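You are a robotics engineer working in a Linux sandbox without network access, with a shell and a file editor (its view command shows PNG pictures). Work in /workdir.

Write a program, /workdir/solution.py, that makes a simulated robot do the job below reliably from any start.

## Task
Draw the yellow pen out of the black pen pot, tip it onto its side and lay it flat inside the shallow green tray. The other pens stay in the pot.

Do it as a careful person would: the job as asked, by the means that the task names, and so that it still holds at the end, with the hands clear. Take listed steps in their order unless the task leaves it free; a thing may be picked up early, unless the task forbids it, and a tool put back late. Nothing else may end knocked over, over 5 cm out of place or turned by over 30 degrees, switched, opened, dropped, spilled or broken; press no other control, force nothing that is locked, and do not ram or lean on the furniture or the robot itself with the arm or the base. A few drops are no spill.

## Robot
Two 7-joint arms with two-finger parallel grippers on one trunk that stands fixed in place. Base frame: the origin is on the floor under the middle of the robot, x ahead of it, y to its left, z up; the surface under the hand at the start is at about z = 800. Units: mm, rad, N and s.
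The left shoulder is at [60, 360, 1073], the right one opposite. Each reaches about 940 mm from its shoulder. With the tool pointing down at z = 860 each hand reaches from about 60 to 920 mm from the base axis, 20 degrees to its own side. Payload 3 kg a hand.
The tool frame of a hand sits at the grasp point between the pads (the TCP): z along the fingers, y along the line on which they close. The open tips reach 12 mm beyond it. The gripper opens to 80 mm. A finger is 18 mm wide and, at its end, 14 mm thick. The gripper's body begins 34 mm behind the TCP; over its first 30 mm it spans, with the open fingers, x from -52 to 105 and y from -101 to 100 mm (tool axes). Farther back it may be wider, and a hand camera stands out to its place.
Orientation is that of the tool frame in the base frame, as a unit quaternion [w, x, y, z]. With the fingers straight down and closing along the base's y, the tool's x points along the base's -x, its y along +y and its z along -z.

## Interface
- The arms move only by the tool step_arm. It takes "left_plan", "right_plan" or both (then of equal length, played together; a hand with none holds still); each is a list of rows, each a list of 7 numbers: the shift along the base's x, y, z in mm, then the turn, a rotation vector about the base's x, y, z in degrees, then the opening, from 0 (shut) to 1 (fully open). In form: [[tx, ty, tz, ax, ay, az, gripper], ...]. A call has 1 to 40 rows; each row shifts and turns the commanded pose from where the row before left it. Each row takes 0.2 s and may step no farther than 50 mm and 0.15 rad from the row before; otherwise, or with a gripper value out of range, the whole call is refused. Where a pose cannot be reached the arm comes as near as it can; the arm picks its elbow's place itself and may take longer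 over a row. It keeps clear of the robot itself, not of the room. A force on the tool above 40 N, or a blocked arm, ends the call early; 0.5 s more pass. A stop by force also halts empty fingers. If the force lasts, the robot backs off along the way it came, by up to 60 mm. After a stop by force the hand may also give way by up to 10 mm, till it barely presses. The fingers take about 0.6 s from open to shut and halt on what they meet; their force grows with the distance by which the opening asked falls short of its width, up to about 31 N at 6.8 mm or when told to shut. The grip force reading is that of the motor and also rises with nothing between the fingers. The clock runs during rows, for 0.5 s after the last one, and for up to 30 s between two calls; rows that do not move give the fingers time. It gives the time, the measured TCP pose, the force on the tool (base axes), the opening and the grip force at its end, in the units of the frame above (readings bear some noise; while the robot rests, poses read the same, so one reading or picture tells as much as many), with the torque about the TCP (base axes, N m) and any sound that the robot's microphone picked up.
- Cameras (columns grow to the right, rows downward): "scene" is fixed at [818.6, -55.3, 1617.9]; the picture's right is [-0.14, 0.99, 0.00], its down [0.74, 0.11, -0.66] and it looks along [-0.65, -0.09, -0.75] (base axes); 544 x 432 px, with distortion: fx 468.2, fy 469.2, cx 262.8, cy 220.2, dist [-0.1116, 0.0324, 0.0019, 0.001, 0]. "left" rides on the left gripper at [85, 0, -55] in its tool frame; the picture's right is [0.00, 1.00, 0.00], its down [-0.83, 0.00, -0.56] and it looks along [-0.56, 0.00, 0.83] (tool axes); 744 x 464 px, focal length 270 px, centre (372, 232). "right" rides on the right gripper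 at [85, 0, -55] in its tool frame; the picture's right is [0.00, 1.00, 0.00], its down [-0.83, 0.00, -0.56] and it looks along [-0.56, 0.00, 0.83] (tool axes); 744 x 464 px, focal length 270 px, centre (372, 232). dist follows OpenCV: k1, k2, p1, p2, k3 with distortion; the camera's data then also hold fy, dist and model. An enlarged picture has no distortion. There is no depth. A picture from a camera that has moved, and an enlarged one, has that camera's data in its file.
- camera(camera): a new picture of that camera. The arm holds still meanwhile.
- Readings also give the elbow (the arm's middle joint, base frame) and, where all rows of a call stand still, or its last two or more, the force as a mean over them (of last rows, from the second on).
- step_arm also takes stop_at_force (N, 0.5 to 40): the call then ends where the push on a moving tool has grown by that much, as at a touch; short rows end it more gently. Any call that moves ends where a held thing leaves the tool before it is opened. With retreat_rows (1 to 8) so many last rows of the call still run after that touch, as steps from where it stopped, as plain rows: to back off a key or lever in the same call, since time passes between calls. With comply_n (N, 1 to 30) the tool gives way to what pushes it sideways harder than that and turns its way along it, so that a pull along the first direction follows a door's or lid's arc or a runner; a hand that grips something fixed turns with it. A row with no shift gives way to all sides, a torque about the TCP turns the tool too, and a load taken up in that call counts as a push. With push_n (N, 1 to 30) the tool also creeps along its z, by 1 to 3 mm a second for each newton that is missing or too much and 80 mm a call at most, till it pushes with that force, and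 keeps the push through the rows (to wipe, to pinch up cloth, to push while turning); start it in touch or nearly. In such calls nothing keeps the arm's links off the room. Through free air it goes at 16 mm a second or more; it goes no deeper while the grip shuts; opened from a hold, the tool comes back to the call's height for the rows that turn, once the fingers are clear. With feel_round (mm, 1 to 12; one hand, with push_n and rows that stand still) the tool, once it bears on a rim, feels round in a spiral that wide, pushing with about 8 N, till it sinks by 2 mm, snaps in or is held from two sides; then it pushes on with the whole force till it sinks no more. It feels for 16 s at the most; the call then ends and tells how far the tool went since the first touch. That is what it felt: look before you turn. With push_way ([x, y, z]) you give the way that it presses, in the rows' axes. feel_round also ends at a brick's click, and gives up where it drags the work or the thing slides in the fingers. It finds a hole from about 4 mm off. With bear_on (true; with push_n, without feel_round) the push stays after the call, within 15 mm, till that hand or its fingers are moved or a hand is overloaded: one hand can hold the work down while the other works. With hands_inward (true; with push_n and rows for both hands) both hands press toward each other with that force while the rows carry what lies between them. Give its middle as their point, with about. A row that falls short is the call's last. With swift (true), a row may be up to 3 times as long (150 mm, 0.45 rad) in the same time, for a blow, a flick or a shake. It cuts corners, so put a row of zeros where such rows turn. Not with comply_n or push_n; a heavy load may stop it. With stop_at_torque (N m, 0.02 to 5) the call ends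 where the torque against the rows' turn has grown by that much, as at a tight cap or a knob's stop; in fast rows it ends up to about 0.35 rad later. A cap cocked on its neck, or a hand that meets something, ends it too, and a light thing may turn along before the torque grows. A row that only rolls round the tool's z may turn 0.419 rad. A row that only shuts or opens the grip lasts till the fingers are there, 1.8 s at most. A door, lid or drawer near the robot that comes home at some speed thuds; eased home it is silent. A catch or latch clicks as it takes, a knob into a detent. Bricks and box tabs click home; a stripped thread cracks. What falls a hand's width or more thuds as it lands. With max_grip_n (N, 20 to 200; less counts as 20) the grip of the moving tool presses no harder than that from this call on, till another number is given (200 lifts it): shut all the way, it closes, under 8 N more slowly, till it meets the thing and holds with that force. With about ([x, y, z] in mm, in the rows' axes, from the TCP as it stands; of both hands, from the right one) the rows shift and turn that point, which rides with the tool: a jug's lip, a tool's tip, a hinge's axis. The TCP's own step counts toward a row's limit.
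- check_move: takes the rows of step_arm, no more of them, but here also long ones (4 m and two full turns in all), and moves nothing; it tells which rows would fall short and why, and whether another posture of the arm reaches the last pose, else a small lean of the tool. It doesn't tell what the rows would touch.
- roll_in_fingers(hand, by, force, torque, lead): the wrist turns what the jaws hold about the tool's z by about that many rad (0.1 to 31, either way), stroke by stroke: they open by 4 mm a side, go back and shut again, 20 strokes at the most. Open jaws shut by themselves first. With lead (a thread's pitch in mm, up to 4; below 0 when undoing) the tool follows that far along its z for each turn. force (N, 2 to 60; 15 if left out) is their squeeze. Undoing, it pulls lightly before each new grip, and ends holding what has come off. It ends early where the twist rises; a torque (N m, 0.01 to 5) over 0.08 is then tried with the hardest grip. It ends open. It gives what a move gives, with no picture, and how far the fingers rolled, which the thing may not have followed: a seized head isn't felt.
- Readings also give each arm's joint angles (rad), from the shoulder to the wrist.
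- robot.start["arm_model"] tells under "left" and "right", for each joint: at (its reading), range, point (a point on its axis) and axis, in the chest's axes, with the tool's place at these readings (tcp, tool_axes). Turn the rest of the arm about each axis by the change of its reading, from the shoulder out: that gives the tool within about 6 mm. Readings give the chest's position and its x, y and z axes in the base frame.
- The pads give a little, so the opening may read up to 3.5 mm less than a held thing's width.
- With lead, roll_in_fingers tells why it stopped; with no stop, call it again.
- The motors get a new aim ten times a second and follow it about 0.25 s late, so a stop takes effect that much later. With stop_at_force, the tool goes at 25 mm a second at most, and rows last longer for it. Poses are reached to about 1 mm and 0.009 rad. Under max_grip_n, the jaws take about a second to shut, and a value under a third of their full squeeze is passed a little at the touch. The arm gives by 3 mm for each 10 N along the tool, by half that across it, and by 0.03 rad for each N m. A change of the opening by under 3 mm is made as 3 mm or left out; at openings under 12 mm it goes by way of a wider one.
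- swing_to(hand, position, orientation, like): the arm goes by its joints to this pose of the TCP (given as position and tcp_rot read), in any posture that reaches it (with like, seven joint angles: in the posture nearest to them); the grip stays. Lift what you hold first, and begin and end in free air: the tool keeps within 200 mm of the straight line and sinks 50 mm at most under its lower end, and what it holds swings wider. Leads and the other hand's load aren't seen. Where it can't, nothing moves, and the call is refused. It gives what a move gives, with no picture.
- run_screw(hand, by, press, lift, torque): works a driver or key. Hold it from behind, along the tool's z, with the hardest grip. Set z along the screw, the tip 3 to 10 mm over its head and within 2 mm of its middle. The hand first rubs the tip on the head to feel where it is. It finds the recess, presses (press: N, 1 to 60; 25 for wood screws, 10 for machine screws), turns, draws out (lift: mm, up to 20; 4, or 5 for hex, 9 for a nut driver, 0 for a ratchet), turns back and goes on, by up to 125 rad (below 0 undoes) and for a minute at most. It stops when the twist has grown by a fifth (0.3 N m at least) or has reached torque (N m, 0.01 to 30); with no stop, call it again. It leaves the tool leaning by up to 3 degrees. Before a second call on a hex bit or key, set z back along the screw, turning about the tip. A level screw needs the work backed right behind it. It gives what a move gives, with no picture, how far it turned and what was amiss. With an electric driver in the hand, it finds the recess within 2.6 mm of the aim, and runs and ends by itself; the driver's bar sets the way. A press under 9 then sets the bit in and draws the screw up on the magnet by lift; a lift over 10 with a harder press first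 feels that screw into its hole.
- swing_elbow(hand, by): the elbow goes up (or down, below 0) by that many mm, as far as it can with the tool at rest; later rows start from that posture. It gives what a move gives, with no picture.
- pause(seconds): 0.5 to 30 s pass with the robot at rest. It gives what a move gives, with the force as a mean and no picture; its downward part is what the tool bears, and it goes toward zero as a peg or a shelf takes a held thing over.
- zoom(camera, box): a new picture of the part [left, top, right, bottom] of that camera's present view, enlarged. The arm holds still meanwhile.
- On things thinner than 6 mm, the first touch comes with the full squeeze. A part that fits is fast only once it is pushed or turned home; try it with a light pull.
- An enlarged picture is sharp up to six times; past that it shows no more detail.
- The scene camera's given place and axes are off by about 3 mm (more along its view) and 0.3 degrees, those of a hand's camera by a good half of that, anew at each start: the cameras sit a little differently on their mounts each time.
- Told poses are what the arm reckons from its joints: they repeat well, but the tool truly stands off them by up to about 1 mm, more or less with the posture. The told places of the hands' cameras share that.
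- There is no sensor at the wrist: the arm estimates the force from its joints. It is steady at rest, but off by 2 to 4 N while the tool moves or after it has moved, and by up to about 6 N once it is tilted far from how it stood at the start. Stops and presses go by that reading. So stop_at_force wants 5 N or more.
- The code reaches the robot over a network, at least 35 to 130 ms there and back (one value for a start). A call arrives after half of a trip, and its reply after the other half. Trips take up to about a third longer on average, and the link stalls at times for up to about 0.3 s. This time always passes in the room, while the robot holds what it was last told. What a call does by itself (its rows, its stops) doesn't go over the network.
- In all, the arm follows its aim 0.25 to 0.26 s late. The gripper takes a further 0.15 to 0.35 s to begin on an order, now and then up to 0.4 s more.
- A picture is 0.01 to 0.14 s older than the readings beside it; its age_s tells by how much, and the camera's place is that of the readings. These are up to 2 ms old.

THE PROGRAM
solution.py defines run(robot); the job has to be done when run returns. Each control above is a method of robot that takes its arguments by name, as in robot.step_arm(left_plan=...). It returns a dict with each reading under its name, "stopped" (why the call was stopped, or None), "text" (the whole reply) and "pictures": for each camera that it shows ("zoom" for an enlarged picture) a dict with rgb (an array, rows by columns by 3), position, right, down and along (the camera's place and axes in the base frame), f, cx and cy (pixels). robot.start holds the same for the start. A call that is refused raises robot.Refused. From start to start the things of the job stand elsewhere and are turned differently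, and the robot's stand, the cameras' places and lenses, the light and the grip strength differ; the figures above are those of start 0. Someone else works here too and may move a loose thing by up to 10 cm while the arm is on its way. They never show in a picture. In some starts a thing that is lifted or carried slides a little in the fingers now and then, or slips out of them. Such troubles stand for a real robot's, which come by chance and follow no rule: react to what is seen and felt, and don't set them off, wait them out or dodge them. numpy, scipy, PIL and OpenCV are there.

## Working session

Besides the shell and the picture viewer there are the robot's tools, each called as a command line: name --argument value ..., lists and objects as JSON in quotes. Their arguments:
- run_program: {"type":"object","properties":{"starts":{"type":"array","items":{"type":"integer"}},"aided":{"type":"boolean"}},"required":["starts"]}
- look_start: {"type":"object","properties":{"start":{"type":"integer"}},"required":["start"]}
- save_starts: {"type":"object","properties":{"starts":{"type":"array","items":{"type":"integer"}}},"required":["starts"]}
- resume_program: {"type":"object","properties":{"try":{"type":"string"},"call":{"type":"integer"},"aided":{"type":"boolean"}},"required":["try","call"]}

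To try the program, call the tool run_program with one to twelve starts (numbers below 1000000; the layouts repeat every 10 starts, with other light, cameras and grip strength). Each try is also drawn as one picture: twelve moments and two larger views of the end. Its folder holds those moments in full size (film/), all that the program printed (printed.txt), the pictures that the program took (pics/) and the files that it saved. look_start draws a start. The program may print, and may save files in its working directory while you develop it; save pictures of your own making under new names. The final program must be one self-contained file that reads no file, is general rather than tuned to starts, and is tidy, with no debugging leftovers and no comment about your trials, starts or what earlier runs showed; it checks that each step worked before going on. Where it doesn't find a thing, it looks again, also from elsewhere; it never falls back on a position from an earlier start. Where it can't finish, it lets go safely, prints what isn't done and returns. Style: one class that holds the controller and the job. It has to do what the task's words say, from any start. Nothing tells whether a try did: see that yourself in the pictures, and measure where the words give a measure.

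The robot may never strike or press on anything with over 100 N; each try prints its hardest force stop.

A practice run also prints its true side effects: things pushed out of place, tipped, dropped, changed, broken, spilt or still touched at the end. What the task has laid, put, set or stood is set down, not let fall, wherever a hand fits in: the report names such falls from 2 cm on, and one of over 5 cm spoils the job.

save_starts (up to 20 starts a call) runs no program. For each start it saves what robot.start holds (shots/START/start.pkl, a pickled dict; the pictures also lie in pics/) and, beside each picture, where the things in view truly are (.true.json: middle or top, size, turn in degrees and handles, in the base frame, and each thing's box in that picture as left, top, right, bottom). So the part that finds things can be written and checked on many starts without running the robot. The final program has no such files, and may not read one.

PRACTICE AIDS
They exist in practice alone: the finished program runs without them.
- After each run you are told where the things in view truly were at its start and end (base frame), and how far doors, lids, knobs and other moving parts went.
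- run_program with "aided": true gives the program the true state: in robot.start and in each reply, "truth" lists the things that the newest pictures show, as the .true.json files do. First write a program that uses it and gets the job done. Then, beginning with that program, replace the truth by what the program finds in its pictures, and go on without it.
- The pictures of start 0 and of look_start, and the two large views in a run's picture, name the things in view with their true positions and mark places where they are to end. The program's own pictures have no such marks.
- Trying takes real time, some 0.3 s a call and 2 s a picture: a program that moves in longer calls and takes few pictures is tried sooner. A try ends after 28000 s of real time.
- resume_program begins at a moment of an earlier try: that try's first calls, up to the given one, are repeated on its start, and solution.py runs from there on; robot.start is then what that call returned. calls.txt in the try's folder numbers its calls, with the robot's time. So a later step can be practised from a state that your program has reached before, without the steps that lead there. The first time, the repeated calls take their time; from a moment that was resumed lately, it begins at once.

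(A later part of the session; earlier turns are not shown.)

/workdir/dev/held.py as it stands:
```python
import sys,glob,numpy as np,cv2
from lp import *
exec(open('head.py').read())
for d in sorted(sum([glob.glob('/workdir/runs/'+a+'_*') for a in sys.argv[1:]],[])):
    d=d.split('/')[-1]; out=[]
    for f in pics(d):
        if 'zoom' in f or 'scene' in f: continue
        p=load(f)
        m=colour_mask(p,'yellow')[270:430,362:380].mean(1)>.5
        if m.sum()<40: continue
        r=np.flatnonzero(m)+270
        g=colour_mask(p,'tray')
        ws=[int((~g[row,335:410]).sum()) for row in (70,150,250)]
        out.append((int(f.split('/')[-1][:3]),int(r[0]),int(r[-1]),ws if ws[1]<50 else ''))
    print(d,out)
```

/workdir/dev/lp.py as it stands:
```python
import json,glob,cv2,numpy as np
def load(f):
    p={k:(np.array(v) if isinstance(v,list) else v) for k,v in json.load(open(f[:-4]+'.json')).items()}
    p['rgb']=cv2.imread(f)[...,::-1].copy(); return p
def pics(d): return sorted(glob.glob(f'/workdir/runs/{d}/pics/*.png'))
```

run_program --starts '[3170,4821,5932,6043,7154,8265,9376,10487,11598,12609,54321,777778]'

```text
start 3170: the program ran to its end; ended at 77 s after 54 calls; force stops 0; side effects: none; picture: runs/016_start3170/film.png
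truly, at the start (base frame, mm): gel pen middle [425.0, 120.0, 871.0], turned 0.0 degrees; key tray middle [339.0, -332.0, 812.0], turned -107.0 degrees; gel pen middle [400.0, 95.0, 871.0], turned -90.0 degrees; gel pen middle [375.0, 120.0, 871.0], turned 180.0 degrees; gel pen middle [400.0, 146.0, 871.0], turned 90.0 degrees; pen pot middle [400.0, 120.0, 843.0], turned 90.0 degrees; art board middle [600.0, -440.0, 812.0], turned 90.0 degrees; resin mould middle [570.0, -320.0, 807.0], turned 90.0 degrees; art board middle [600.0, -440.0, 807.0], turned 90.0 degrees; art board middle [600.0, -440.0, 802.0], turned 90.0 degrees; coat button middle [429.0, -588.0, 806.0], turned 11.0 degrees; wooden bead middle [372.0, -588.0, 813.0], turned 90.0 degrees; resin mould middle [570.0, -255.0, 807.0], turned 90.0 degrees; letter cube middle [312.0, -586.0, 812.0], turned 106.0 degrees; sorting tray middle [370.0, -620.0, 808.0], turned 90.0 degrees; wooden bead middle [427.0, -653.0, 813.0], turned 90.0 degrees
truly, at the end (base frame, mm): gel pen middle [342.0, -329.0, 809.0], turned -18.0 degrees; key tray middle [339.0, -332.0, 812.0], turned -107.0 degrees; gel pen middle [400.0, 95.0, 871.0], turned -90.0 degrees; gel pen middle [375.0, 120.0, 871.0], turned 180.0 degrees; gel pen middle [400.0, 146.0, 871.0], turned 90.0 degrees; pen pot middle [400.0, 120.0, 843.0], turned 90.0 degrees; ring middle [590.0, 75.0, 808.0], turned 90.0 degrees; jewellery dish middle [590.0, 100.0, 809.0], turned 90.0 degrees; medal middle [590.0, 125.0, 806.0], turned 90.0 degrees; water jug middle [626.0, 240.0, 865.0], turned -180.0 degrees; transfer coaster middle [600.0, -70.0, 815.0], turned 90.0 degrees; transfer coaster middle [600.0, -70.0, 809.0], turned 90.0 degrees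; transfer coaster middle [600.0, -70.0, 803.0], turned 90.0 degrees; foam dauber middle [700.0, 20.0, 842.0], turned 90.0 degrees; resin mould middle [570.0, -190.0, 807.0], turned 90.0 degrees; sponge middle [570.0, 380.0, 815.0]
truly, parts that move: glue gun switch turns from 0 (shut) to 50 (open) degrees: 0 at the start, 0 to 0 on the way, 0 at the end
The yellow pen lies flat in the green tray.

start 4821: the program ran to its end; ended at 78 s after 54 calls; force stops 0; side effects: none; picture: runs/016_start4821/film.png
truly, at the start (base frame, mm): gel pen middle [425.0, 120.0, 871.0], turned 0.0 degrees; key tray middle [346.0, -58.0, 812.0], turned 176.0 degrees; resin mould middle [570.0, -190.0, 807.0], turned 90.0 degrees; resin mould middle [570.0, -255.0, 807.0], turned 90.0 degrees; water jug middle [626.0, 240.0, 865.0], turned -180.0 degrees; resin mould middle [570.0, -320.0, 807.0], turned 90.0 degrees; transfer coaster middle [600.0, -70.0, 815.0], turned 90.0 degrees; transfer coaster middle [600.0, -70.0, 809.0], turned 90.0 degrees; sponge middle [570.0, 380.0, 815.0]; gel pen middle [400.0, 145.0, 871.0], turned 90.0 degrees; wooden plaque middle [690.0, -260.0, 809.0], turned 90.0 degrees; transfer coaster middle [600.0, -70.0, 803.0], turned 90.0 degrees; paint dish middle [710.0, -130.0, 807.0], turned 90.0 degrees; gel pen middle [375.0, 120.0, 871.0], turned 180.0 degrees; gel pen middle [400.0, 95.0, 871.0], turned -90.0 degrees; heat press switch middle [750.0, -95.0, 825.0], turned to -0.0 degrees (shut 0.0, open 50.0)
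truly, at the end (base frame, mm): gel pen middle [350.0, -53.0, 809.0], turned -96.0 degrees; key tray middle [346.0, -58.0, 812.0], turned 176.0 degrees; gel pen middle [400.0, 95.0, 871.0], turned -90.0 degrees; gel pen middle [375.0, 120.0, 871.0], turned 180.0 degrees; gel pen middle [400.0, 145.0, 871.0], turned 90.0 degrees; pen pot middle [400.0, 120.0, 843.0], turned 90.0 degrees; ring middle [590.0, 75.0, 808.0], turned 90.0 degrees; jewellery dish middle [590.0, 100.0, 809.0], turned 90.0 degrees; medal middle [590.0, 125.0, 806.0], turned 90.0 degrees; water jug middle [626.0, 240.0, 865.0], turned -180.0 degrees; transfer coaster middle [600.0, -70.0, 815.0], turned 90.0 degrees; transfer coaster middle [600.0, -70.0, 809.0], turned 90.0 degrees; transfer coaster middle [600.0, -70.0, 803.0], turned 90.0 degrees; foam dauber middle [700.0, 20.0, 842.0], turned 90.0 degrees; sponge middle [570.0, 380.0, 815.0]; resin mould middle [570.0, -190.0, 807.0], turned 90.0 degrees
truly, parts that move: heat press switch turns from 0 (shut) to 50 (open) degrees: -0 at the start, -0 to -0 on the way, -0 at the end; glue gun switch turns from 0 (shut) to 50 (open) degrees: 0 at the start, 0 to 0 on the way, 0 at the end
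The yellow pen lies flat in the green tray.

start 5932: the program ran to its end; ended at 76 s after 55 calls; force stops 0; side effects: none; picture: runs/016_start5932/film.png
truly, at the start (base frame, mm): gel pen middle [425.0, 120.0, 871.0], turned 0.0 degrees; key tray middle [402.0, -73.0, 812.0], turned -3.0 degrees; water jug middle [626.0, 240.0, 865.0], turned -180.0 degrees; sponge middle [570.0, 380.0, 815.0]; resin mould middle [570.0, -190.0, 807.0], turned 90.0 degrees; resin mould middle [570.0, -255.0, 807.0], turned 90.0 degrees; wooden plaque middle [690.0, -260.0, 809.0], turned 90.0 degrees; transfer coaster middle [600.0, -70.0, 815.0], turned 90.0 degrees; paint dish middle [710.0, -130.0, 807.0], turned 90.0 degrees; settled paint pot middle [720.0, 400.0, 823.0], turned 94.0 degrees; transfer coaster middle [600.0, -70.0, 809.0], turned 90.0 degrees; resin mould middle [570.0, -320.0, 807.0], turned 90.0 degrees; transfer coaster middle [600.0, -70.0, 803.0], turned 90.0 degrees; heat press switch middle [750.0, -95.0, 825.0], turned to -0.0 degrees (shut 0.0, open 50.0); settled paint pot middle [720.0, 450.0, 823.0], turned 93.0 degrees; settled paint pot middle [720.0, 500.0, 823.0], turned 106.0 degrees
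truly, at the end (base frame, mm): gel pen middle [406.0, -71.0, 809.0], turned -94.0 degrees; key tray middle [402.0, -73.0, 812.0], turned -3.0 degrees; gel pen middle [400.0, 95.0, 871.0], turned -90.0 degrees; gel pen middle [375.0, 120.0, 871.0], turned 180.0 degrees; gel pen middle [400.0, 145.0, 871.0], turned 90.0 degrees; pen pot middle [400.0, 120.0, 843.0], turned 90.0 degrees; ring middle [590.0, 75.0, 808.0], turned 90.0 degrees; jewellery dish middle [590.0, 100.0, 809.0], turned 90.0 degrees; medal middle [590.0, 125.0, 806.0], turned 90.0 degrees; water jug middle [626.0, 240.0, 865.0], turned -180.0 degrees; transfer coaster middle [600.0, -70.0, 815.0], turned 90.0 degrees; transfer coaster middle [600.0, -70.0, 809.0], turned 90.0 degrees; transfer coaster middle [600.0, -70.0, 803.0], turned 90.0 degrees; foam dauber middle [700.0, 20.0, 842.0], turned 90.0 degrees; resin mould middle [570.0, -190.0, 807.0], turned 90.0 degrees; sponge middle [570.0, 380.0, 815.0]
truly, parts that move: heat press switch turns from 0 (shut) to 50 (open) degrees: -0 at the start, -0 to -0 on the way, -0 at the end; glue gun switch turns from 0 (shut) to 50 (open) degrees: 0 at the start, 0 to 0 on the way, 0 at the end
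The yellow pen lies flat in the green tray.

start 6043: the program ran to its end; ended at 77 s after 56 calls; force stops 0; side effects: none; picture: runs/016_start6043/film.png
truly, at the start (base frame, mm): gel pen middle [475.0, 120.0, 871.0], turned 0.0 degrees; key tray middle [404.0, -412.0, 812.0], turned 174.0 degrees; gel pen middle [450.0, 95.0, 871.0], turned -90.0 degrees; gel pen middle [425.0, 120.0, 871.0], turned 180.0 degrees; gel pen middle [450.0, 146.0, 871.0], turned 90.0 degrees; pen pot middle [450.0, 120.0, 843.0], turned 90.0 degrees; art board middle [650.0, -440.0, 812.0], turned 90.0 degrees; art board middle [650.0, -440.0, 807.0], turned 90.0 degrees; ring middle [640.0, 75.0, 808.0], turned 90.0 degrees; art board middle [650.0, -440.0, 802.0], turned 90.0 degrees; jewellery dish middle [640.0, 100.0, 809.0], turned 90.0 degrees; resin mould middle [620.0, -320.0, 807.0], turned 90.0 degrees; medal middle [640.0, 125.0, 806.0], turned 90.0 degrees; transfer coaster middle [650.0, -70.0, 815.0], turned 90.0 degrees; resin mould middle [620.0, -255.0, 807.0], turned 90.0 degrees; transfer coaster middle [650.0, -70.0, 809.0], turned 90.0 degrees
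truly, at the end (base frame, mm): gel pen middle [409.0, -409.0, 809.0], turned -96.0 degrees; key tray middle [404.0, -412.0, 812.0], turned 174.0 degrees; gel pen middle [450.0, 95.0, 871.0], turned -90.0 degrees; gel pen middle [425.0, 120.0, 871.0], turned 180.0 degrees; gel pen middle [450.0, 146.0, 871.0], turned 90.0 degrees; pen pot middle [450.0, 120.0, 843.0], turned 90.0 degrees; ring middle [640.0, 75.0, 808.0], turned 90.0 degrees; jewellery dish middle [640.0, 100.0, 809.0], turned 90.0 degrees; medal middle [640.0, 125.0, 806.0], turned 90.0 degrees; water jug middle [676.0, 240.0, 865.0], turned -180.0 degrees; transfer coaster middle [650.0, -70.0, 815.0], turned 90.0 degrees; transfer coaster middle [650.0, -70.0, 809.0], turned 90.0 degrees; transfer coaster middle [650.0, -70.0, 803.0], turned 90.0 degrees; foam dauber middle [750.0, 20.0, 842.0], turned 90.0 degrees; resin mould middle [620.0, -190.0, 807.0], turned 90.0 degrees; sponge middle [620.0, 380.0, 815.0]
truly, parts that move: heat press switch turns from 0 (shut) to 50 (open) degrees: -0 at the start, -0 to -0 on the way, -0 at the end
The yellow pen lies flat in the green tray.

start 7154: the program ran to its end; ended at 76 s after 54 calls; force stops 0; side effects: none; picture: runs/016_start7154/film.png
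truly, at the start (base frame, mm): gel pen middle [475.0, 120.0, 871.0], turned 0.0 degrees; key tray middle [381.0, -215.0, 812.0], turned 8.0 degrees; water jug middle [676.0, 240.0, 865.0], turned -180.0 degrees; gel pen middle [450.0, 146.0, 871.0], turned 90.0 degrees; resin mould middle [620.0, -255.0, 807.0], turned 90.0 degrees; resin mould middle [620.0, -320.0, 807.0], turned 90.0 degrees; gel pen middle [450.0, 95.0, 871.0], turned -90.0 degrees; resin mould middle [620.0, -190.0, 807.0], turned 90.0 degrees; medal middle [640.0, 125.0, 806.0], turned 90.0 degrees; gel pen middle [425.0, 120.0, 871.0], turned 180.0 degrees; jewellery dish middle [640.0, 100.0, 809.0], turned 90.0 degrees; ring middle [640.0, 75.0, 808.0], turned 90.0 degrees; pen pot middle [450.0, 120.0, 843.0], turned 90.0 degrees; foam dauber middle [750.0, 20.0, 842.0], turned 90.0 degrees; art board middle [650.0, -440.0, 812.0], turned 90.0 degrees; sponge middle [620.0, 380.0, 815.0]
truly, at the end (base frame, mm): gel pen middle [384.0, -214.0, 809.0], turned -83.0 degrees; key tray middle [381.0, -215.0, 812.0], turned 8.0 degrees; gel pen middle [450.0, 95.0, 871.0], turned -90.0 degrees; gel pen middle [425.0, 120.0, 871.0], turned 180.0 degrees; gel pen middle [450.0, 146.0, 871.0], turned 90.0 degrees; pen pot middle [450.0, 120.0, 843.0], turned 90.0 degrees; ring middle [640.0, 75.0, 808.0], turned 90.0 degrees; jewellery dish middle [640.0, 100.0, 809.0], turned 90.0 degrees; medal middle [640.0, 125.0, 806.0], turned 90.0 degrees; water jug middle [676.0, 240.0, 865.0], turned -180.0 degrees; transfer coaster middle [650.0, -70.0, 815.0], turned 90.0 degrees; transfer coaster middle [650.0, -70.0, 809.0], turned 90.0 degrees; transfer coaster middle [650.0, -70.0, 803.0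], turned 90.0 degrees; foam dauber middle [750.0, 20.0, 842.0], turned 90.0 degrees; resin mould middle [620.0, -190.0, 807.0], turned 90.0 degrees; sponge middle [620.0, 380.0, 815.0]
The yellow pen lies flat in the green tray.

start 8265: the program ran to its end; ended at 82 s after 55 calls; force stops 0; side effects: none; picture: runs/016_start8265/film.png
truly, at the start (base frame, mm): gel pen middle [375.0, 120.0, 871.0], turned 0.0 degrees; key tray middle [341.0, -294.0, 812.0], turned 146.0 degrees; gel pen middle [350.0, 95.0, 871.0], turned -90.0 degrees; gel pen middle [350.0, 145.0, 871.0], turned 90.0 degrees; gel pen middle [325.0, 120.0, 871.0], turned 180.0 degrees; ring middle [540.0, 75.0, 808.0], turned 90.0 degrees; jewellery dish middle [540.0, 100.0, 809.0], turned 90.0 degrees; pen pot middle [350.0, 120.0, 843.0], turned 90.0 degrees; medal middle [540.0, 125.0, 806.0], turned 90.0 degrees; water jug middle [576.0, 240.0, 865.0], turned -180.0 degrees; art board middle [550.0, -440.0, 812.0], turned 90.0 degrees; art board middle [550.0, -440.0, 807.0], turned 90.0 degrees; foam dauber middle [650.0, 20.0, 842.0], turned 90.0 degrees; transfer coaster middle [550.0, -70.0, 815.0], turned 90.0 degrees; resin mould middle [520.0, -320.0, 807.0], turned 90.0 degrees; art board middle [550.0, -440.0, 802.0], turned 90.0 degrees
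truly, at the end (base frame, mm): gel pen middle [345.0, -293.0, 809.0], turned -126.0 degrees; key tray middle [341.0, -294.0, 812.0], turned 146.0 degrees; gel pen middle [350.0, 95.0, 871.0], turned -90.0 degrees; gel pen middle [325.0, 120.0, 871.0], turned 180.0 degrees; gel pen middle [350.0, 145.0, 871.0], turned 90.0 degrees; pen pot middle [350.0, 120.0, 843.0], turned 90.0 degrees; ring middle [540.0, 75.0, 808.0], turned 90.0 degrees; jewellery dish middle [540.0, 100.0, 809.0], turned 90.0 degrees; medal middle [540.0, 125.0, 806.0], turned 90.0 degrees; water jug middle [576.0, 240.0, 865.0], turned -180.0 degrees; transfer coaster middle [550.0, -70.0, 815.0], turned 90.0 degrees; transfer coaster middle [550.0, -70.0, 809.0], turned 90.0 degrees; transfer coaster middle [550.0, -70.0, 803.0], turned 90.0 degrees; foam dauber middle [650.0, 20.0, 842.0], turned 90.0 degrees; glue gun switch middle [546.0, 760.0, 930.0], turned to 0.0 degrees (shut 0.0, open 50.0); badge blank middle [500.0, 530.0, 802.0], turned -90.0 degrees
truly, parts that move: glue gun switch turns from 0 (shut) to 50 (open) degrees: 0 at the start, 0 to 0 on the way, 0 at the end; uv curing lamp start button slides from 0 (shut) to 2 (open) mm: -0 at the start, -0 to -0 on the way, -0 at the end; heat press switch turns from 0 (shut) to 50 (open) degrees: -0 at the start, -0 to -0 on the way, -0 at the end
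The yellow pen lies flat in the green tray.

start 9376: the program ran to its end; ended at 75 s after 54 calls; force stops 0; side effects: none; picture: runs/016_start9376/film.png
truly, at the start (base frame, mm): gel pen middle [425.0, 70.0, 871.0], turned 0.0 degrees; key tray middle [429.0, -174.0, 812.0], turned 81.0 degrees; water jug middle [626.0, 190.0, 865.0], turned -180.0 degrees; settled paint pot middle [720.0, 350.0, 823.0], turned 94.0 degrees; sponge middle [570.0, 330.0, 815.0]; resin mould middle [570.0, -305.0, 807.0], turned 90.0 degrees; medal middle [590.0, 75.0, 806.0], turned 90.0 degrees; resin mould middle [570.0, -240.0, 807.0], turned 90.0 degrees; ultrasonic cleaner power button middle [821.0, 137.0, 824.0], slid to -0.0 (shut 0.0, open 2.0); ultrasonic cleaner lid middle [915.0, 170.0, 908.0], turned to -0.0 degrees (shut 0.0, open 95.0); resin mould middle [570.0, -370.0, 807.0], turned 90.0 degrees; settled paint pot middle [720.0, 400.0, 823.0], turned 93.0 degrees; jewellery dish middle [590.0, 50.0, 809.0], turned 90.0 degrees; ring middle [590.0, 25.0, 808.0], turned 90.0 degrees; wooden plaque middle [690.0, -310.0, 809.0], turned 90.0 degrees; transfer coaster middle [600.0, -120.0, 815.0], turned 90.0 degrees
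truly, at the end (base frame, mm): gel pen middle [429.0, -170.0, 809.0], turned -11.0 degrees; key tray middle [429.0, -174.0, 812.0], turned 81.0 degrees; gel pen middle [400.0, 45.0, 871.0], turned -90.0 degrees; gel pen middle [375.0, 70.0, 871.0], turned 180.0 degrees; gel pen middle [400.0, 95.0, 871.0], turned 90.0 degrees; pen pot middle [400.0, 70.0, 843.0], turned 90.0 degrees; ring middle [590.0, 25.0, 808.0], turned 90.0 degrees; jewellery dish middle [590.0, 50.0, 809.0], turned 90.0 degrees; medal middle [590.0, 75.0, 806.0], turned 90.0 degrees; water jug middle [626.0, 190.0, 865.0], turned -180.0 degrees; transfer coaster middle [600.0, -120.0, 815.0], turned 90.0 degrees; transfer coaster middle [600.0, -120.0, 809.0], turned 90.0 degrees; transfer coaster middle [600.0, -120.0, 803.0], turned 90.0 degrees; foam dauber middle [700.0, -30.0, 842.0], turned 90.0 degrees; glue gun switch middle [596.0, 710.0, 930.0], turned to 0.0 degrees (shut 0.0, open 50.0); resin mould middle [570.0, -240.0, 807.0], turned 90.0 degrees
truly, parts that move: ultrasonic cleaner power button slides from 0 (shut) to 2 (open) mm: -0 at the start, -0 to -0 on the way, -0 at the end; ultrasonic cleaner lid turns from 0 (shut) to 95 (open) degrees: -0 at the start, -0 to -0 on the way, -0 at the end; glue gun switch turns from 0 (shut) to 50 (open) degrees: 0 at the start, 0 to 0 on the way, 0 at the end; glue gun trigger slides from 0 (shut) to 11 (open) mm: -0 at the start, -0 to -0 on the way, -0 at the end; heat press switch turns from 0 (shut) to 50 (open) degrees: -0 at the start, -0 to -0 on the way, -0 at the end
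The yellow pen lies flat in the green tray.

start 10487: the program ran to its end; ended at 79 s after 54 calls; force stops 0; side effects: none; picture: runs/016_start10487/film.png
truly, at the start (base frame, mm): gel pen middle [425.0, 170.0, 871.0], turned 0.0 degrees; key tray middle [335.0, -149.0, 812.0], turned 74.0 degrees; water jug middle [626.0, 290.0, 865.0], turned -180.0 degrees; gel pen middle [400.0, 196.0, 871.0], turned 90.0 degrees; resin mould middle [570.0, -270.0, 807.0], turned 90.0 degrees; resin mould middle [570.0, -205.0, 807.0], turned 90.0 degrees; gel pen middle [400.0, 145.0, 871.0], turned -90.0 degrees; gel pen middle [375.0, 170.0, 871.0], turned 180.0 degrees; art board middle [600.0, -390.0, 812.0], turned 90.0 degrees; medal middle [590.0, 175.0, 806.0], turned 90.0 degrees; art board middle [600.0, -390.0, 807.0], turned 90.0 degrees; sponge middle [570.0, 430.0, 815.0]; art board middle [600.0, -390.0, 802.0], turned 90.0 degrees; resin mould middle [570.0, -140.0, 807.0], turned 90.0 degrees; jewellery dish middle [590.0, 150.0, 809.0], turned 90.0 degrees; pen pot middle [400.0, 170.0, 843.0], turned 90.0 degrees
truly, at the end (base frame, mm): gel pen middle [336.0, -147.0, 809.0], turned 165.0 degrees; key tray middle [335.0, -149.0, 812.0], turned 74.0 degrees; gel pen middle [400.0, 145.0, 871.0], turned -90.0 degrees; gel pen middle [375.0, 170.0, 871.0], turned 180.0 degrees; gel pen middle [400.0, 196.0, 871.0], turned 90.0 degrees; pen pot middle [400.0, 170.0, 843.0], turned 90.0 degrees; ring middle [590.0, 125.0, 808.0], turned 90.0 degrees; jewellery dish middle [590.0, 150.0, 809.0], turned 90.0 degrees; medal middle [590.0, 175.0, 806.0], turned 90.0 degrees; water jug middle [626.0, 290.0, 865.0], turned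 -180.0 degrees; transfer coaster middle [600.0, -20.0, 815.0], turned 90.0 degrees; transfer coaster middle [600.0, -20.0, 809.0], turned 90.0 degrees; transfer coaster middle [600.0, -20.0, 803.0], turned 90.0 degrees; foam dauber middle [700.0, 70.0, 842.0], turned 90.0 degrees; sponge middle [570.0, 430.0, 815.0]; resin mould middle [570.0, -140.0, 807.0], turned 90.0 degrees
truly, parts that move: heat press switch turns from 0 (shut) to 50 (open) degrees: -0 at the start, -0 to -0 on the way, -0 at the end
The yellow pen lies flat in the green tray.

start 11598: the program ran to its end; ended at 79 s after 58 calls; force stops 0; side effects: none; picture: runs/016_start11598/film.png
truly, at the start (base frame, mm): gel pen middle [475.0, 170.0, 871.0], turned 0.0 degrees; key tray middle [350.0, -116.0, 812.0], turned 90.0 degrees; gel pen middle [450.0, 196.0, 871.0], turned 90.0 degrees; gel pen middle [425.0, 170.0, 871.0], turned 180.0 degrees; gel pen middle [450.0, 145.0, 871.0], turned -90.0 degrees; pen pot middle [450.0, 170.0, 843.0], turned 90.0 degrees; resin mould middle [620.0, -205.0, 807.0], turned 90.0 degrees; water jug middle [676.0, 290.0, 865.0], turned -180.0 degrees; resin mould middle [620.0, -270.0, 807.0], turned 90.0 degrees; resin mould middle [620.0, -140.0, 807.0], turned 90.0 degrees; wooden plaque middle [740.0, -210.0, 809.0], turned 90.0 degrees; medal middle [640.0, 175.0, 806.0], turned 90.0 degrees; jewellery dish middle [640.0, 150.0, 809.0], turned 90.0 degrees; transfer coaster middle [650.0, -20.0, 815.0], turned 90.0 degrees; ring middle [640.0, 125.0, 808.0], turned 90.0 degrees; art board middle [650.0, -390.0, 812.0], turned 90.0 degrees
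truly, at the end (base frame, mm): gel pen middle [354.0, -115.0, 809.0], turned 0.0 degrees; key tray middle [350.0, -116.0, 812.0], turned 90.0 degrees; gel pen middle [450.0, 145.0, 871.0], turned -90.0 degrees; gel pen middle [425.0, 170.0, 871.0], turned 180.0 degrees; gel pen middle [450.0, 196.0, 871.0], turned 90.0 degrees; pen pot middle [450.0, 170.0, 843.0], turned 90.0 degrees; ring middle [640.0, 125.0, 808.0], turned 90.0 degrees; jewellery dish middle [640.0, 150.0, 809.0], turned 90.0 degrees; medal middle [640.0, 175.0, 806.0], turned 90.0 degrees; water jug middle [676.0, 290.0, 865.0], turned -180.0 degrees; transfer coaster middle [650.0, -20.0, 815.0], turned 90.0 degrees; transfer coaster middle [650.0, -20.0, 809.0], turned 90.0 degrees; transfer coaster middle [650.0, -20.0, 803.0], turned 90.0 degrees; foam dauber middle [750.0, 70.0, 842.0], turned 90.0 degrees; resin mould middle [620.0, -140.0, 807.0], turned 90.0 degrees; sponge middle [620.0, 430.0, 815.0]
truly, parts that move: heat press switch turns from 0 (shut) to 50 (open) degrees: -0 at the start, -0 to -0 on the way, -0 at the end
The yellow pen lies flat in the green tray.

start 12609: the program ran to its end; ended at 74 s after 54 calls; force stops 0; side effects: none; picture: runs/016_start12609/film.png
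truly, at the start (base frame, mm): gel pen middle [375.0, 120.0, 871.0], turned 0.0 degrees; key tray middle [278.0, -133.0, 812.0], turned -80.0 degrees; water jug middle [576.0, 240.0, 865.0], turned -180.0 degrees; wooden plaque middle [640.0, -260.0, 809.0], turned 90.0 degrees; resin mould middle [520.0, -255.0, 807.0], turned 90.0 degrees; uv curing lamp start button middle [784.0, -360.0, 912.0], slid to -0.0 (shut 0.0, open 2.0); resin mould middle [520.0, -320.0, 807.0], turned 90.0 degrees; resin mould middle [520.0, -190.0, 807.0], turned 90.0 degrees; uv curing lamp timer dial middle [850.0, -300.0, 959.0], turned to 0.0 degrees (shut 0.0, open 150.0); ultrasonic cleaner lid middle [865.0, 220.0, 908.0], turned to -0.0 degrees (shut 0.0, open 95.0); settled paint pot middle [670.0, 400.0, 823.0], turned 94.0 degrees; paint dish middle [660.0, -130.0, 807.0], turned 90.0 degrees; art board middle [550.0, -440.0, 812.0], turned 90.0 degrees; ultrasonic cleaner power button middle [770.0, 187.0, 824.0], slid to -0.0 (shut 0.0, open 2.0); art board middle [550.0, -440.0, 807.0], turned 90.0 degrees; transfer coaster middle [550.0, -70.0, 815.0], turned 90.0 degrees
truly, at the end (base frame, mm): gel pen middle [283.0, -131.0, 809.0], turned 9.0 degrees; key tray middle [278.0, -133.0, 812.0], turned -80.0 degrees; gel pen middle [350.0, 95.0, 871.0], turned -90.0 degrees; gel pen middle [325.0, 120.0, 871.0], turned 180.0 degrees; gel pen middle [350.0, 146.0, 871.0], turned 90.0 degrees; pen pot middle [350.0, 120.0, 843.0], turned 90.0 degrees; ring middle [540.0, 75.0, 808.0], turned 90.0 degrees; jewellery dish middle [540.0, 100.0, 809.0], turned 90.0 degrees; medal middle [540.0, 125.0, 806.0], turned 90.0 degrees; water jug middle [576.0, 240.0, 865.0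], turned -180.0 degrees; transfer coaster middle [550.0, -70.0, 815.0], turned 90.0 degrees; transfer coaster middle [550.0, -70.0, 809.0], turned 90.0 degrees; transfer coaster middle [550.0, -70.0, 803.0], turned 90.0 degrees; foam dauber middle [650.0, 20.0, 842.0], turned 90.0 degrees; glue gun switch middle [546.0, 760.0, 930.0], turned to 0.0 degrees (shut 0.0, open 50.0); badge blank middle [500.0, 530.0, 802.0], turned -90.0 degrees
truly, parts that move: uv curing lamp start button slides from 0 (shut) to 2 (open) mm: -0 at the start, -0 to -0 on the way, -0 at the end; uv curing lamp timer dial turns from 0 (shut) to 150 (open) degrees: 0 at the start, 0 to 0 on the way, 0 at the end; ultrasonic cleaner lid turns from 0 (shut) to 95 (open) degrees: -0 at the start, -0 to -0 on the way, -0 at the end; ultrasonic cleaner power button slides from 0 (shut) to 2 (open) mm: -0 at the start, -0 to -0 on the way, -0 at the end; glue gun switch turns from 0 (shut) to 50 (open) degrees: 0 at the start, 0 to 0 on the way, 0 at the end
The yellow pen lies flat in the green tray.

start 54321: the program ran to its end; ended at 76 s after 54 calls; force stops 0; side effects: none; picture: runs/016_start54321/film.png
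truly, at the start (base frame, mm): gel pen middle [425.0, 120.0, 871.0], turned 0.0 degrees; key tray middle [346.0, -58.0, 812.0], turned 176.0 degrees; water jug middle [626.0, 240.0, 865.0], turned -180.0 degrees; resin mould middle [570.0, -190.0, 807.0], turned 90.0 degrees; transfer coaster middle [600.0, -70.0, 815.0], turned 90.0 degrees; transfer coaster middle [600.0, -70.0, 809.0], turned 90.0 degrees; transfer coaster middle [600.0, -70.0, 803.0], turned 90.0 degrees; resin mould middle [570.0, -255.0, 807.0], turned 90.0 degrees; sponge middle [570.0, 380.0, 815.0]; settled paint pot middle [720.0, 400.0, 823.0], turned 94.0 degrees; paint dish middle [710.0, -130.0, 807.0], turned 90.0 degrees; wooden plaque middle [690.0, -260.0, 809.0], turned 90.0 degrees; heat press switch middle [750.0, -95.0, 825.0], turned to -0.0 degrees (shut 0.0, open 50.0); resin mould middle [570.0, -320.0, 807.0], turned 90.0 degrees; medal middle [590.0, 125.0, 806.0], turned 90.0 degrees; settled paint pot middle [720.0, 450.0, 823.0], turned 93.0 degrees
truly, at the end (base frame, mm): gel pen middle [349.0, -57.0, 809.0], turned -96.0 degrees; key tray middle [346.0, -58.0, 812.0], turned 176.0 degrees; gel pen middle [400.0, 95.0, 871.0], turned -90.0 degrees; gel pen middle [375.0, 120.0, 871.0], turned 180.0 degrees; gel pen middle [400.0, 145.0, 871.0], turned 90.0 degrees; pen pot middle [400.0, 120.0, 843.0], turned 90.0 degrees; ring middle [590.0, 75.0, 808.0], turned 90.0 degrees; jewellery dish middle [590.0, 100.0, 809.0], turned 90.0 degrees; medal middle [590.0, 125.0, 806.0], turned 90.0 degrees; water jug middle [626.0, 240.0, 865.0], turned -180.0 degrees; transfer coaster middle [600.0, -70.0, 815.0], turned 90.0 degrees; transfer coaster middle [600.0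, -70.0, 809.0], turned 90.0 degrees; transfer coaster middle [600.0, -70.0, 803.0], turned 90.0 degrees; foam dauber middle [700.0, 20.0, 842.0], turned 90.0 degrees; resin mould middle [570.0, -190.0, 807.0], turned 90.0 degrees; sponge middle [570.0, 380.0, 815.0]
truly, parts that move: heat press switch turns from 0 (shut) to 50 (open) degrees: -0 at the start, -0 to -0 on the way, -0 at the end; glue gun switch turns from 0 (shut) to 50 (open) degrees: 0 at the start, 0 to 0 on the way, 0 at the end
The yellow pen lies flat in the green tray.

start 777778: the program ran to its end; ended at 78 s after 60 calls; force stops 0; side effects: none; picture: runs/016_start777778/film.png
truly, at the start (base frame, mm): gel pen middle [475.0, 170.0, 871.0], turned 0.0 degrees; key tray middle [350.0, -116.0, 812.0], turned 90.0 degrees; resin mould middle [620.0, -140.0, 807.0], turned 90.0 degrees; resin mould middle [620.0, -205.0, 807.0], turned 90.0 degrees; gel pen middle [450.0, 196.0, 871.0], turned 90.0 degrees; resin mould middle [620.0, -270.0, 807.0], turned 90.0 degrees; gel pen middle [450.0, 145.0, 871.0], turned -90.0 degrees; gel pen middle [425.0, 170.0, 871.0], turned 180.0 degrees; transfer coaster middle [650.0, -20.0, 815.0], turned 90.0 degrees; transfer coaster middle [650.0, -20.0, 809.0], turned 90.0 degrees; pen pot middle [450.0, 170.0, 843.0], turned 90.0 degrees; transfer coaster middle [650.0, -20.0, 803.0], turned 90.0 degrees; wooden plaque middle [740.0, -210.0, 809.0], turned 90.0 degrees; water jug middle [676.0, 290.0, 865.0], turned -180.0 degrees; art board middle [650.0, -390.0, 812.0], turned 90.0 degrees; art board middle [650.0, -390.0, 807.0], turned 90.0 degrees
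truly, at the end (base frame, mm): gel pen middle [352.0, -113.0, 809.0], turned -1.0 degrees; key tray middle [350.0, -116.0, 812.0], turned 90.0 degrees; gel pen middle [450.0, 145.0, 871.0], turned -90.0 degrees; gel pen middle [425.0, 170.0, 871.0], turned 180.0 degrees; gel pen middle [450.0, 196.0, 871.0], turned 90.0 degrees; pen pot middle [450.0, 170.0, 843.0], turned 90.0 degrees; ring middle [640.0, 125.0, 808.0], turned 90.0 degrees; jewellery dish middle [640.0, 150.0, 809.0], turned 90.0 degrees; medal middle [640.0, 175.0, 806.0], turned 90.0 degrees; water jug middle [676.0, 290.0, 865.0], turned -180.0 degrees; transfer coaster middle [650.0, -20.0, 815.0], turned 90.0 degrees; transfer coaster middle [650.0, -20.0, 809.0], turned 90.0 degrees; transfer coaster middle [650.0, -20.0, 803.0], turned 90.0 degrees; foam dauber middle [750.0, 70.0, 842.0], turned 90.0 degrees; resin mould middle [620.0, -140.0, 807.0], turned 90.0 degrees; sponge middle [620.0, 430.0, 815.0]
truly, parts that move: heat press switch turns from 0 (shut) to 50 (open) degrees: -0 at the start, -0 to -0 on the way, -0 at the end
The yellow pen lies flat in the green tray.
```

```bash
cd /workdir/dev; python3 held.py 016 2>&1 | tail -12; cmp ../solution.py solution_v9.py && echo same; cmp ../solution.py ../runs/016_start3170/solution.py && echo same-as-run; grep -c '^class ' ../solution.py; grep -l Setback ../runs/01[56]_*/printed.txt; cd ..; python3 - <<'E'
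import cv2,glob,numpy as np
ims=[]
for d in sorted(glob.glob('runs/01[56]_*')):
    zs=sorted(glob.glob(d+'/pics/*zoom.png'))
    pair=[cv2.resize(cv2.imread(z),(190,190),interpolation=cv2.INTER_AREA) for z in (zs[3],zs[-1])]
    im=np.hstack(pair); cv2.putText(im,d.split('start')[1],(4,18),0,.6,(255,0,255),2); ims.append(im)
while len(ims)%4: ims.append(ims[0]*0)
cv2.imwrite('pics/m.png',np.vstack([np.hstack(ims[i:i+4]) for i in range(0,len(ims),4)]))
E
```

```text
016_start10487 [(28, 298, 397, ''), (37, 299, 399, [30, 29, 29]), (42, 299, 401, [29, 30, 28])]
016_start11598 [(30, 299, 388, ''), (41, 299, 394, [29, 28, 27]), (46, 299, 395, [28, 29, 26])]
016_start12609 [(28, 299, 394, ''), (37, 300, 397, [30, 29, 29]), (42, 299, 400, [29, 28, 28])]
016_start3170 [(28, 301, 392, ''), (37, 302, 399, [30, 29, 29]), (42, 302, 401, [30, 30, 29])]
016_start4821 [(28, 300, 396, ''), (37, 299, 396, [31, 28, 27]), (42, 294, 398, [24, 25, 25])]
016_start54321 [(28, 296, 389, ''), (37, 296, 390, [29, 28, 26]), (42, 295, 391, [28, 27, 26])]
016_start5932 [(29, 303, 397, ''), (38, 303, 401, [31, 29, 28]), (43, 303, 402, [31, 30, 28])]
016_start6043 [(30, 301, 392, ''), (39, 300, 398, [29, 28, 27]), (44, 301, 398, [28, 27, 28])]
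016_start7154 [(28, 300, 395, ''), (37, 300, 429, [31, 28, 27]), (42, 300, 398, [29, 29, 27])]
016_start777778 [(32, 300, 393, ''), (43, 299, 397, [29, 27, 28]), (48, 297, 396, [27, 28, 27])]
016_start8265 [(28, 298, 393, ''), (38, 298, 396, [29, 27, 27]), (43, 298, 396, [28, 27, 27])]
016_start9376 [(28, 305, 403, ''), (37, 305, 404, [31, 29, 30]), (42, 305, 406, [29, 29, 29])]
same
same-as-run
1
```

View /workdir/pics/m.png

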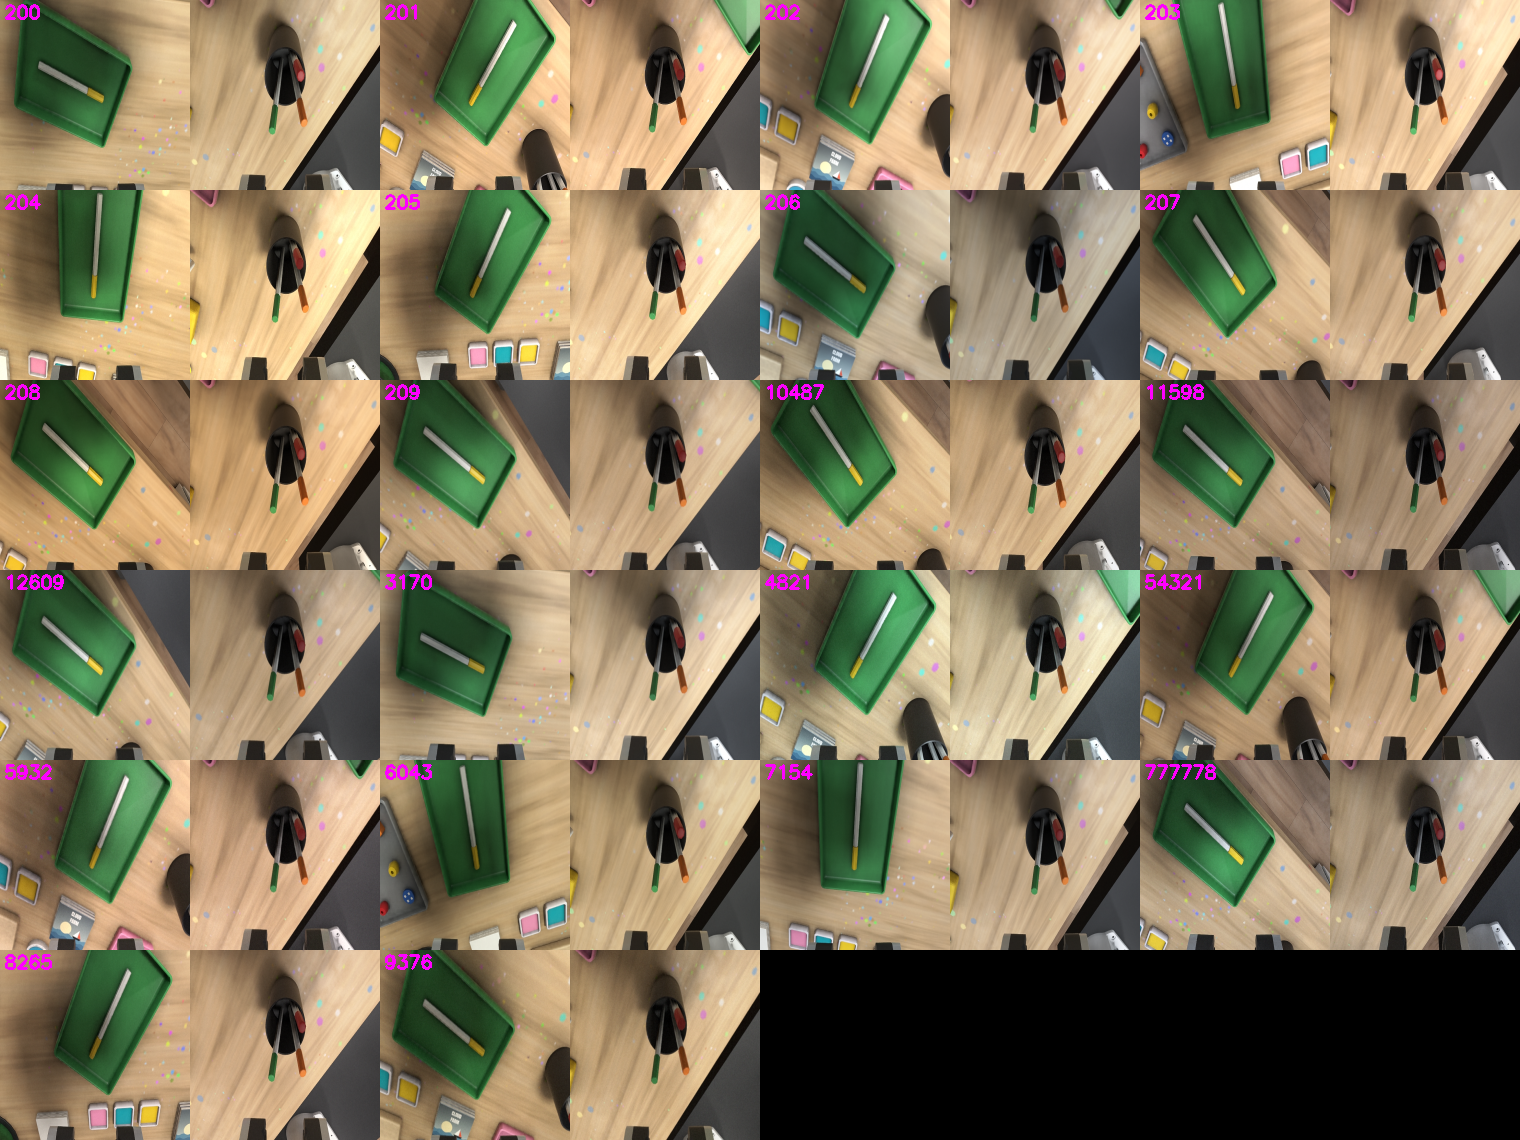

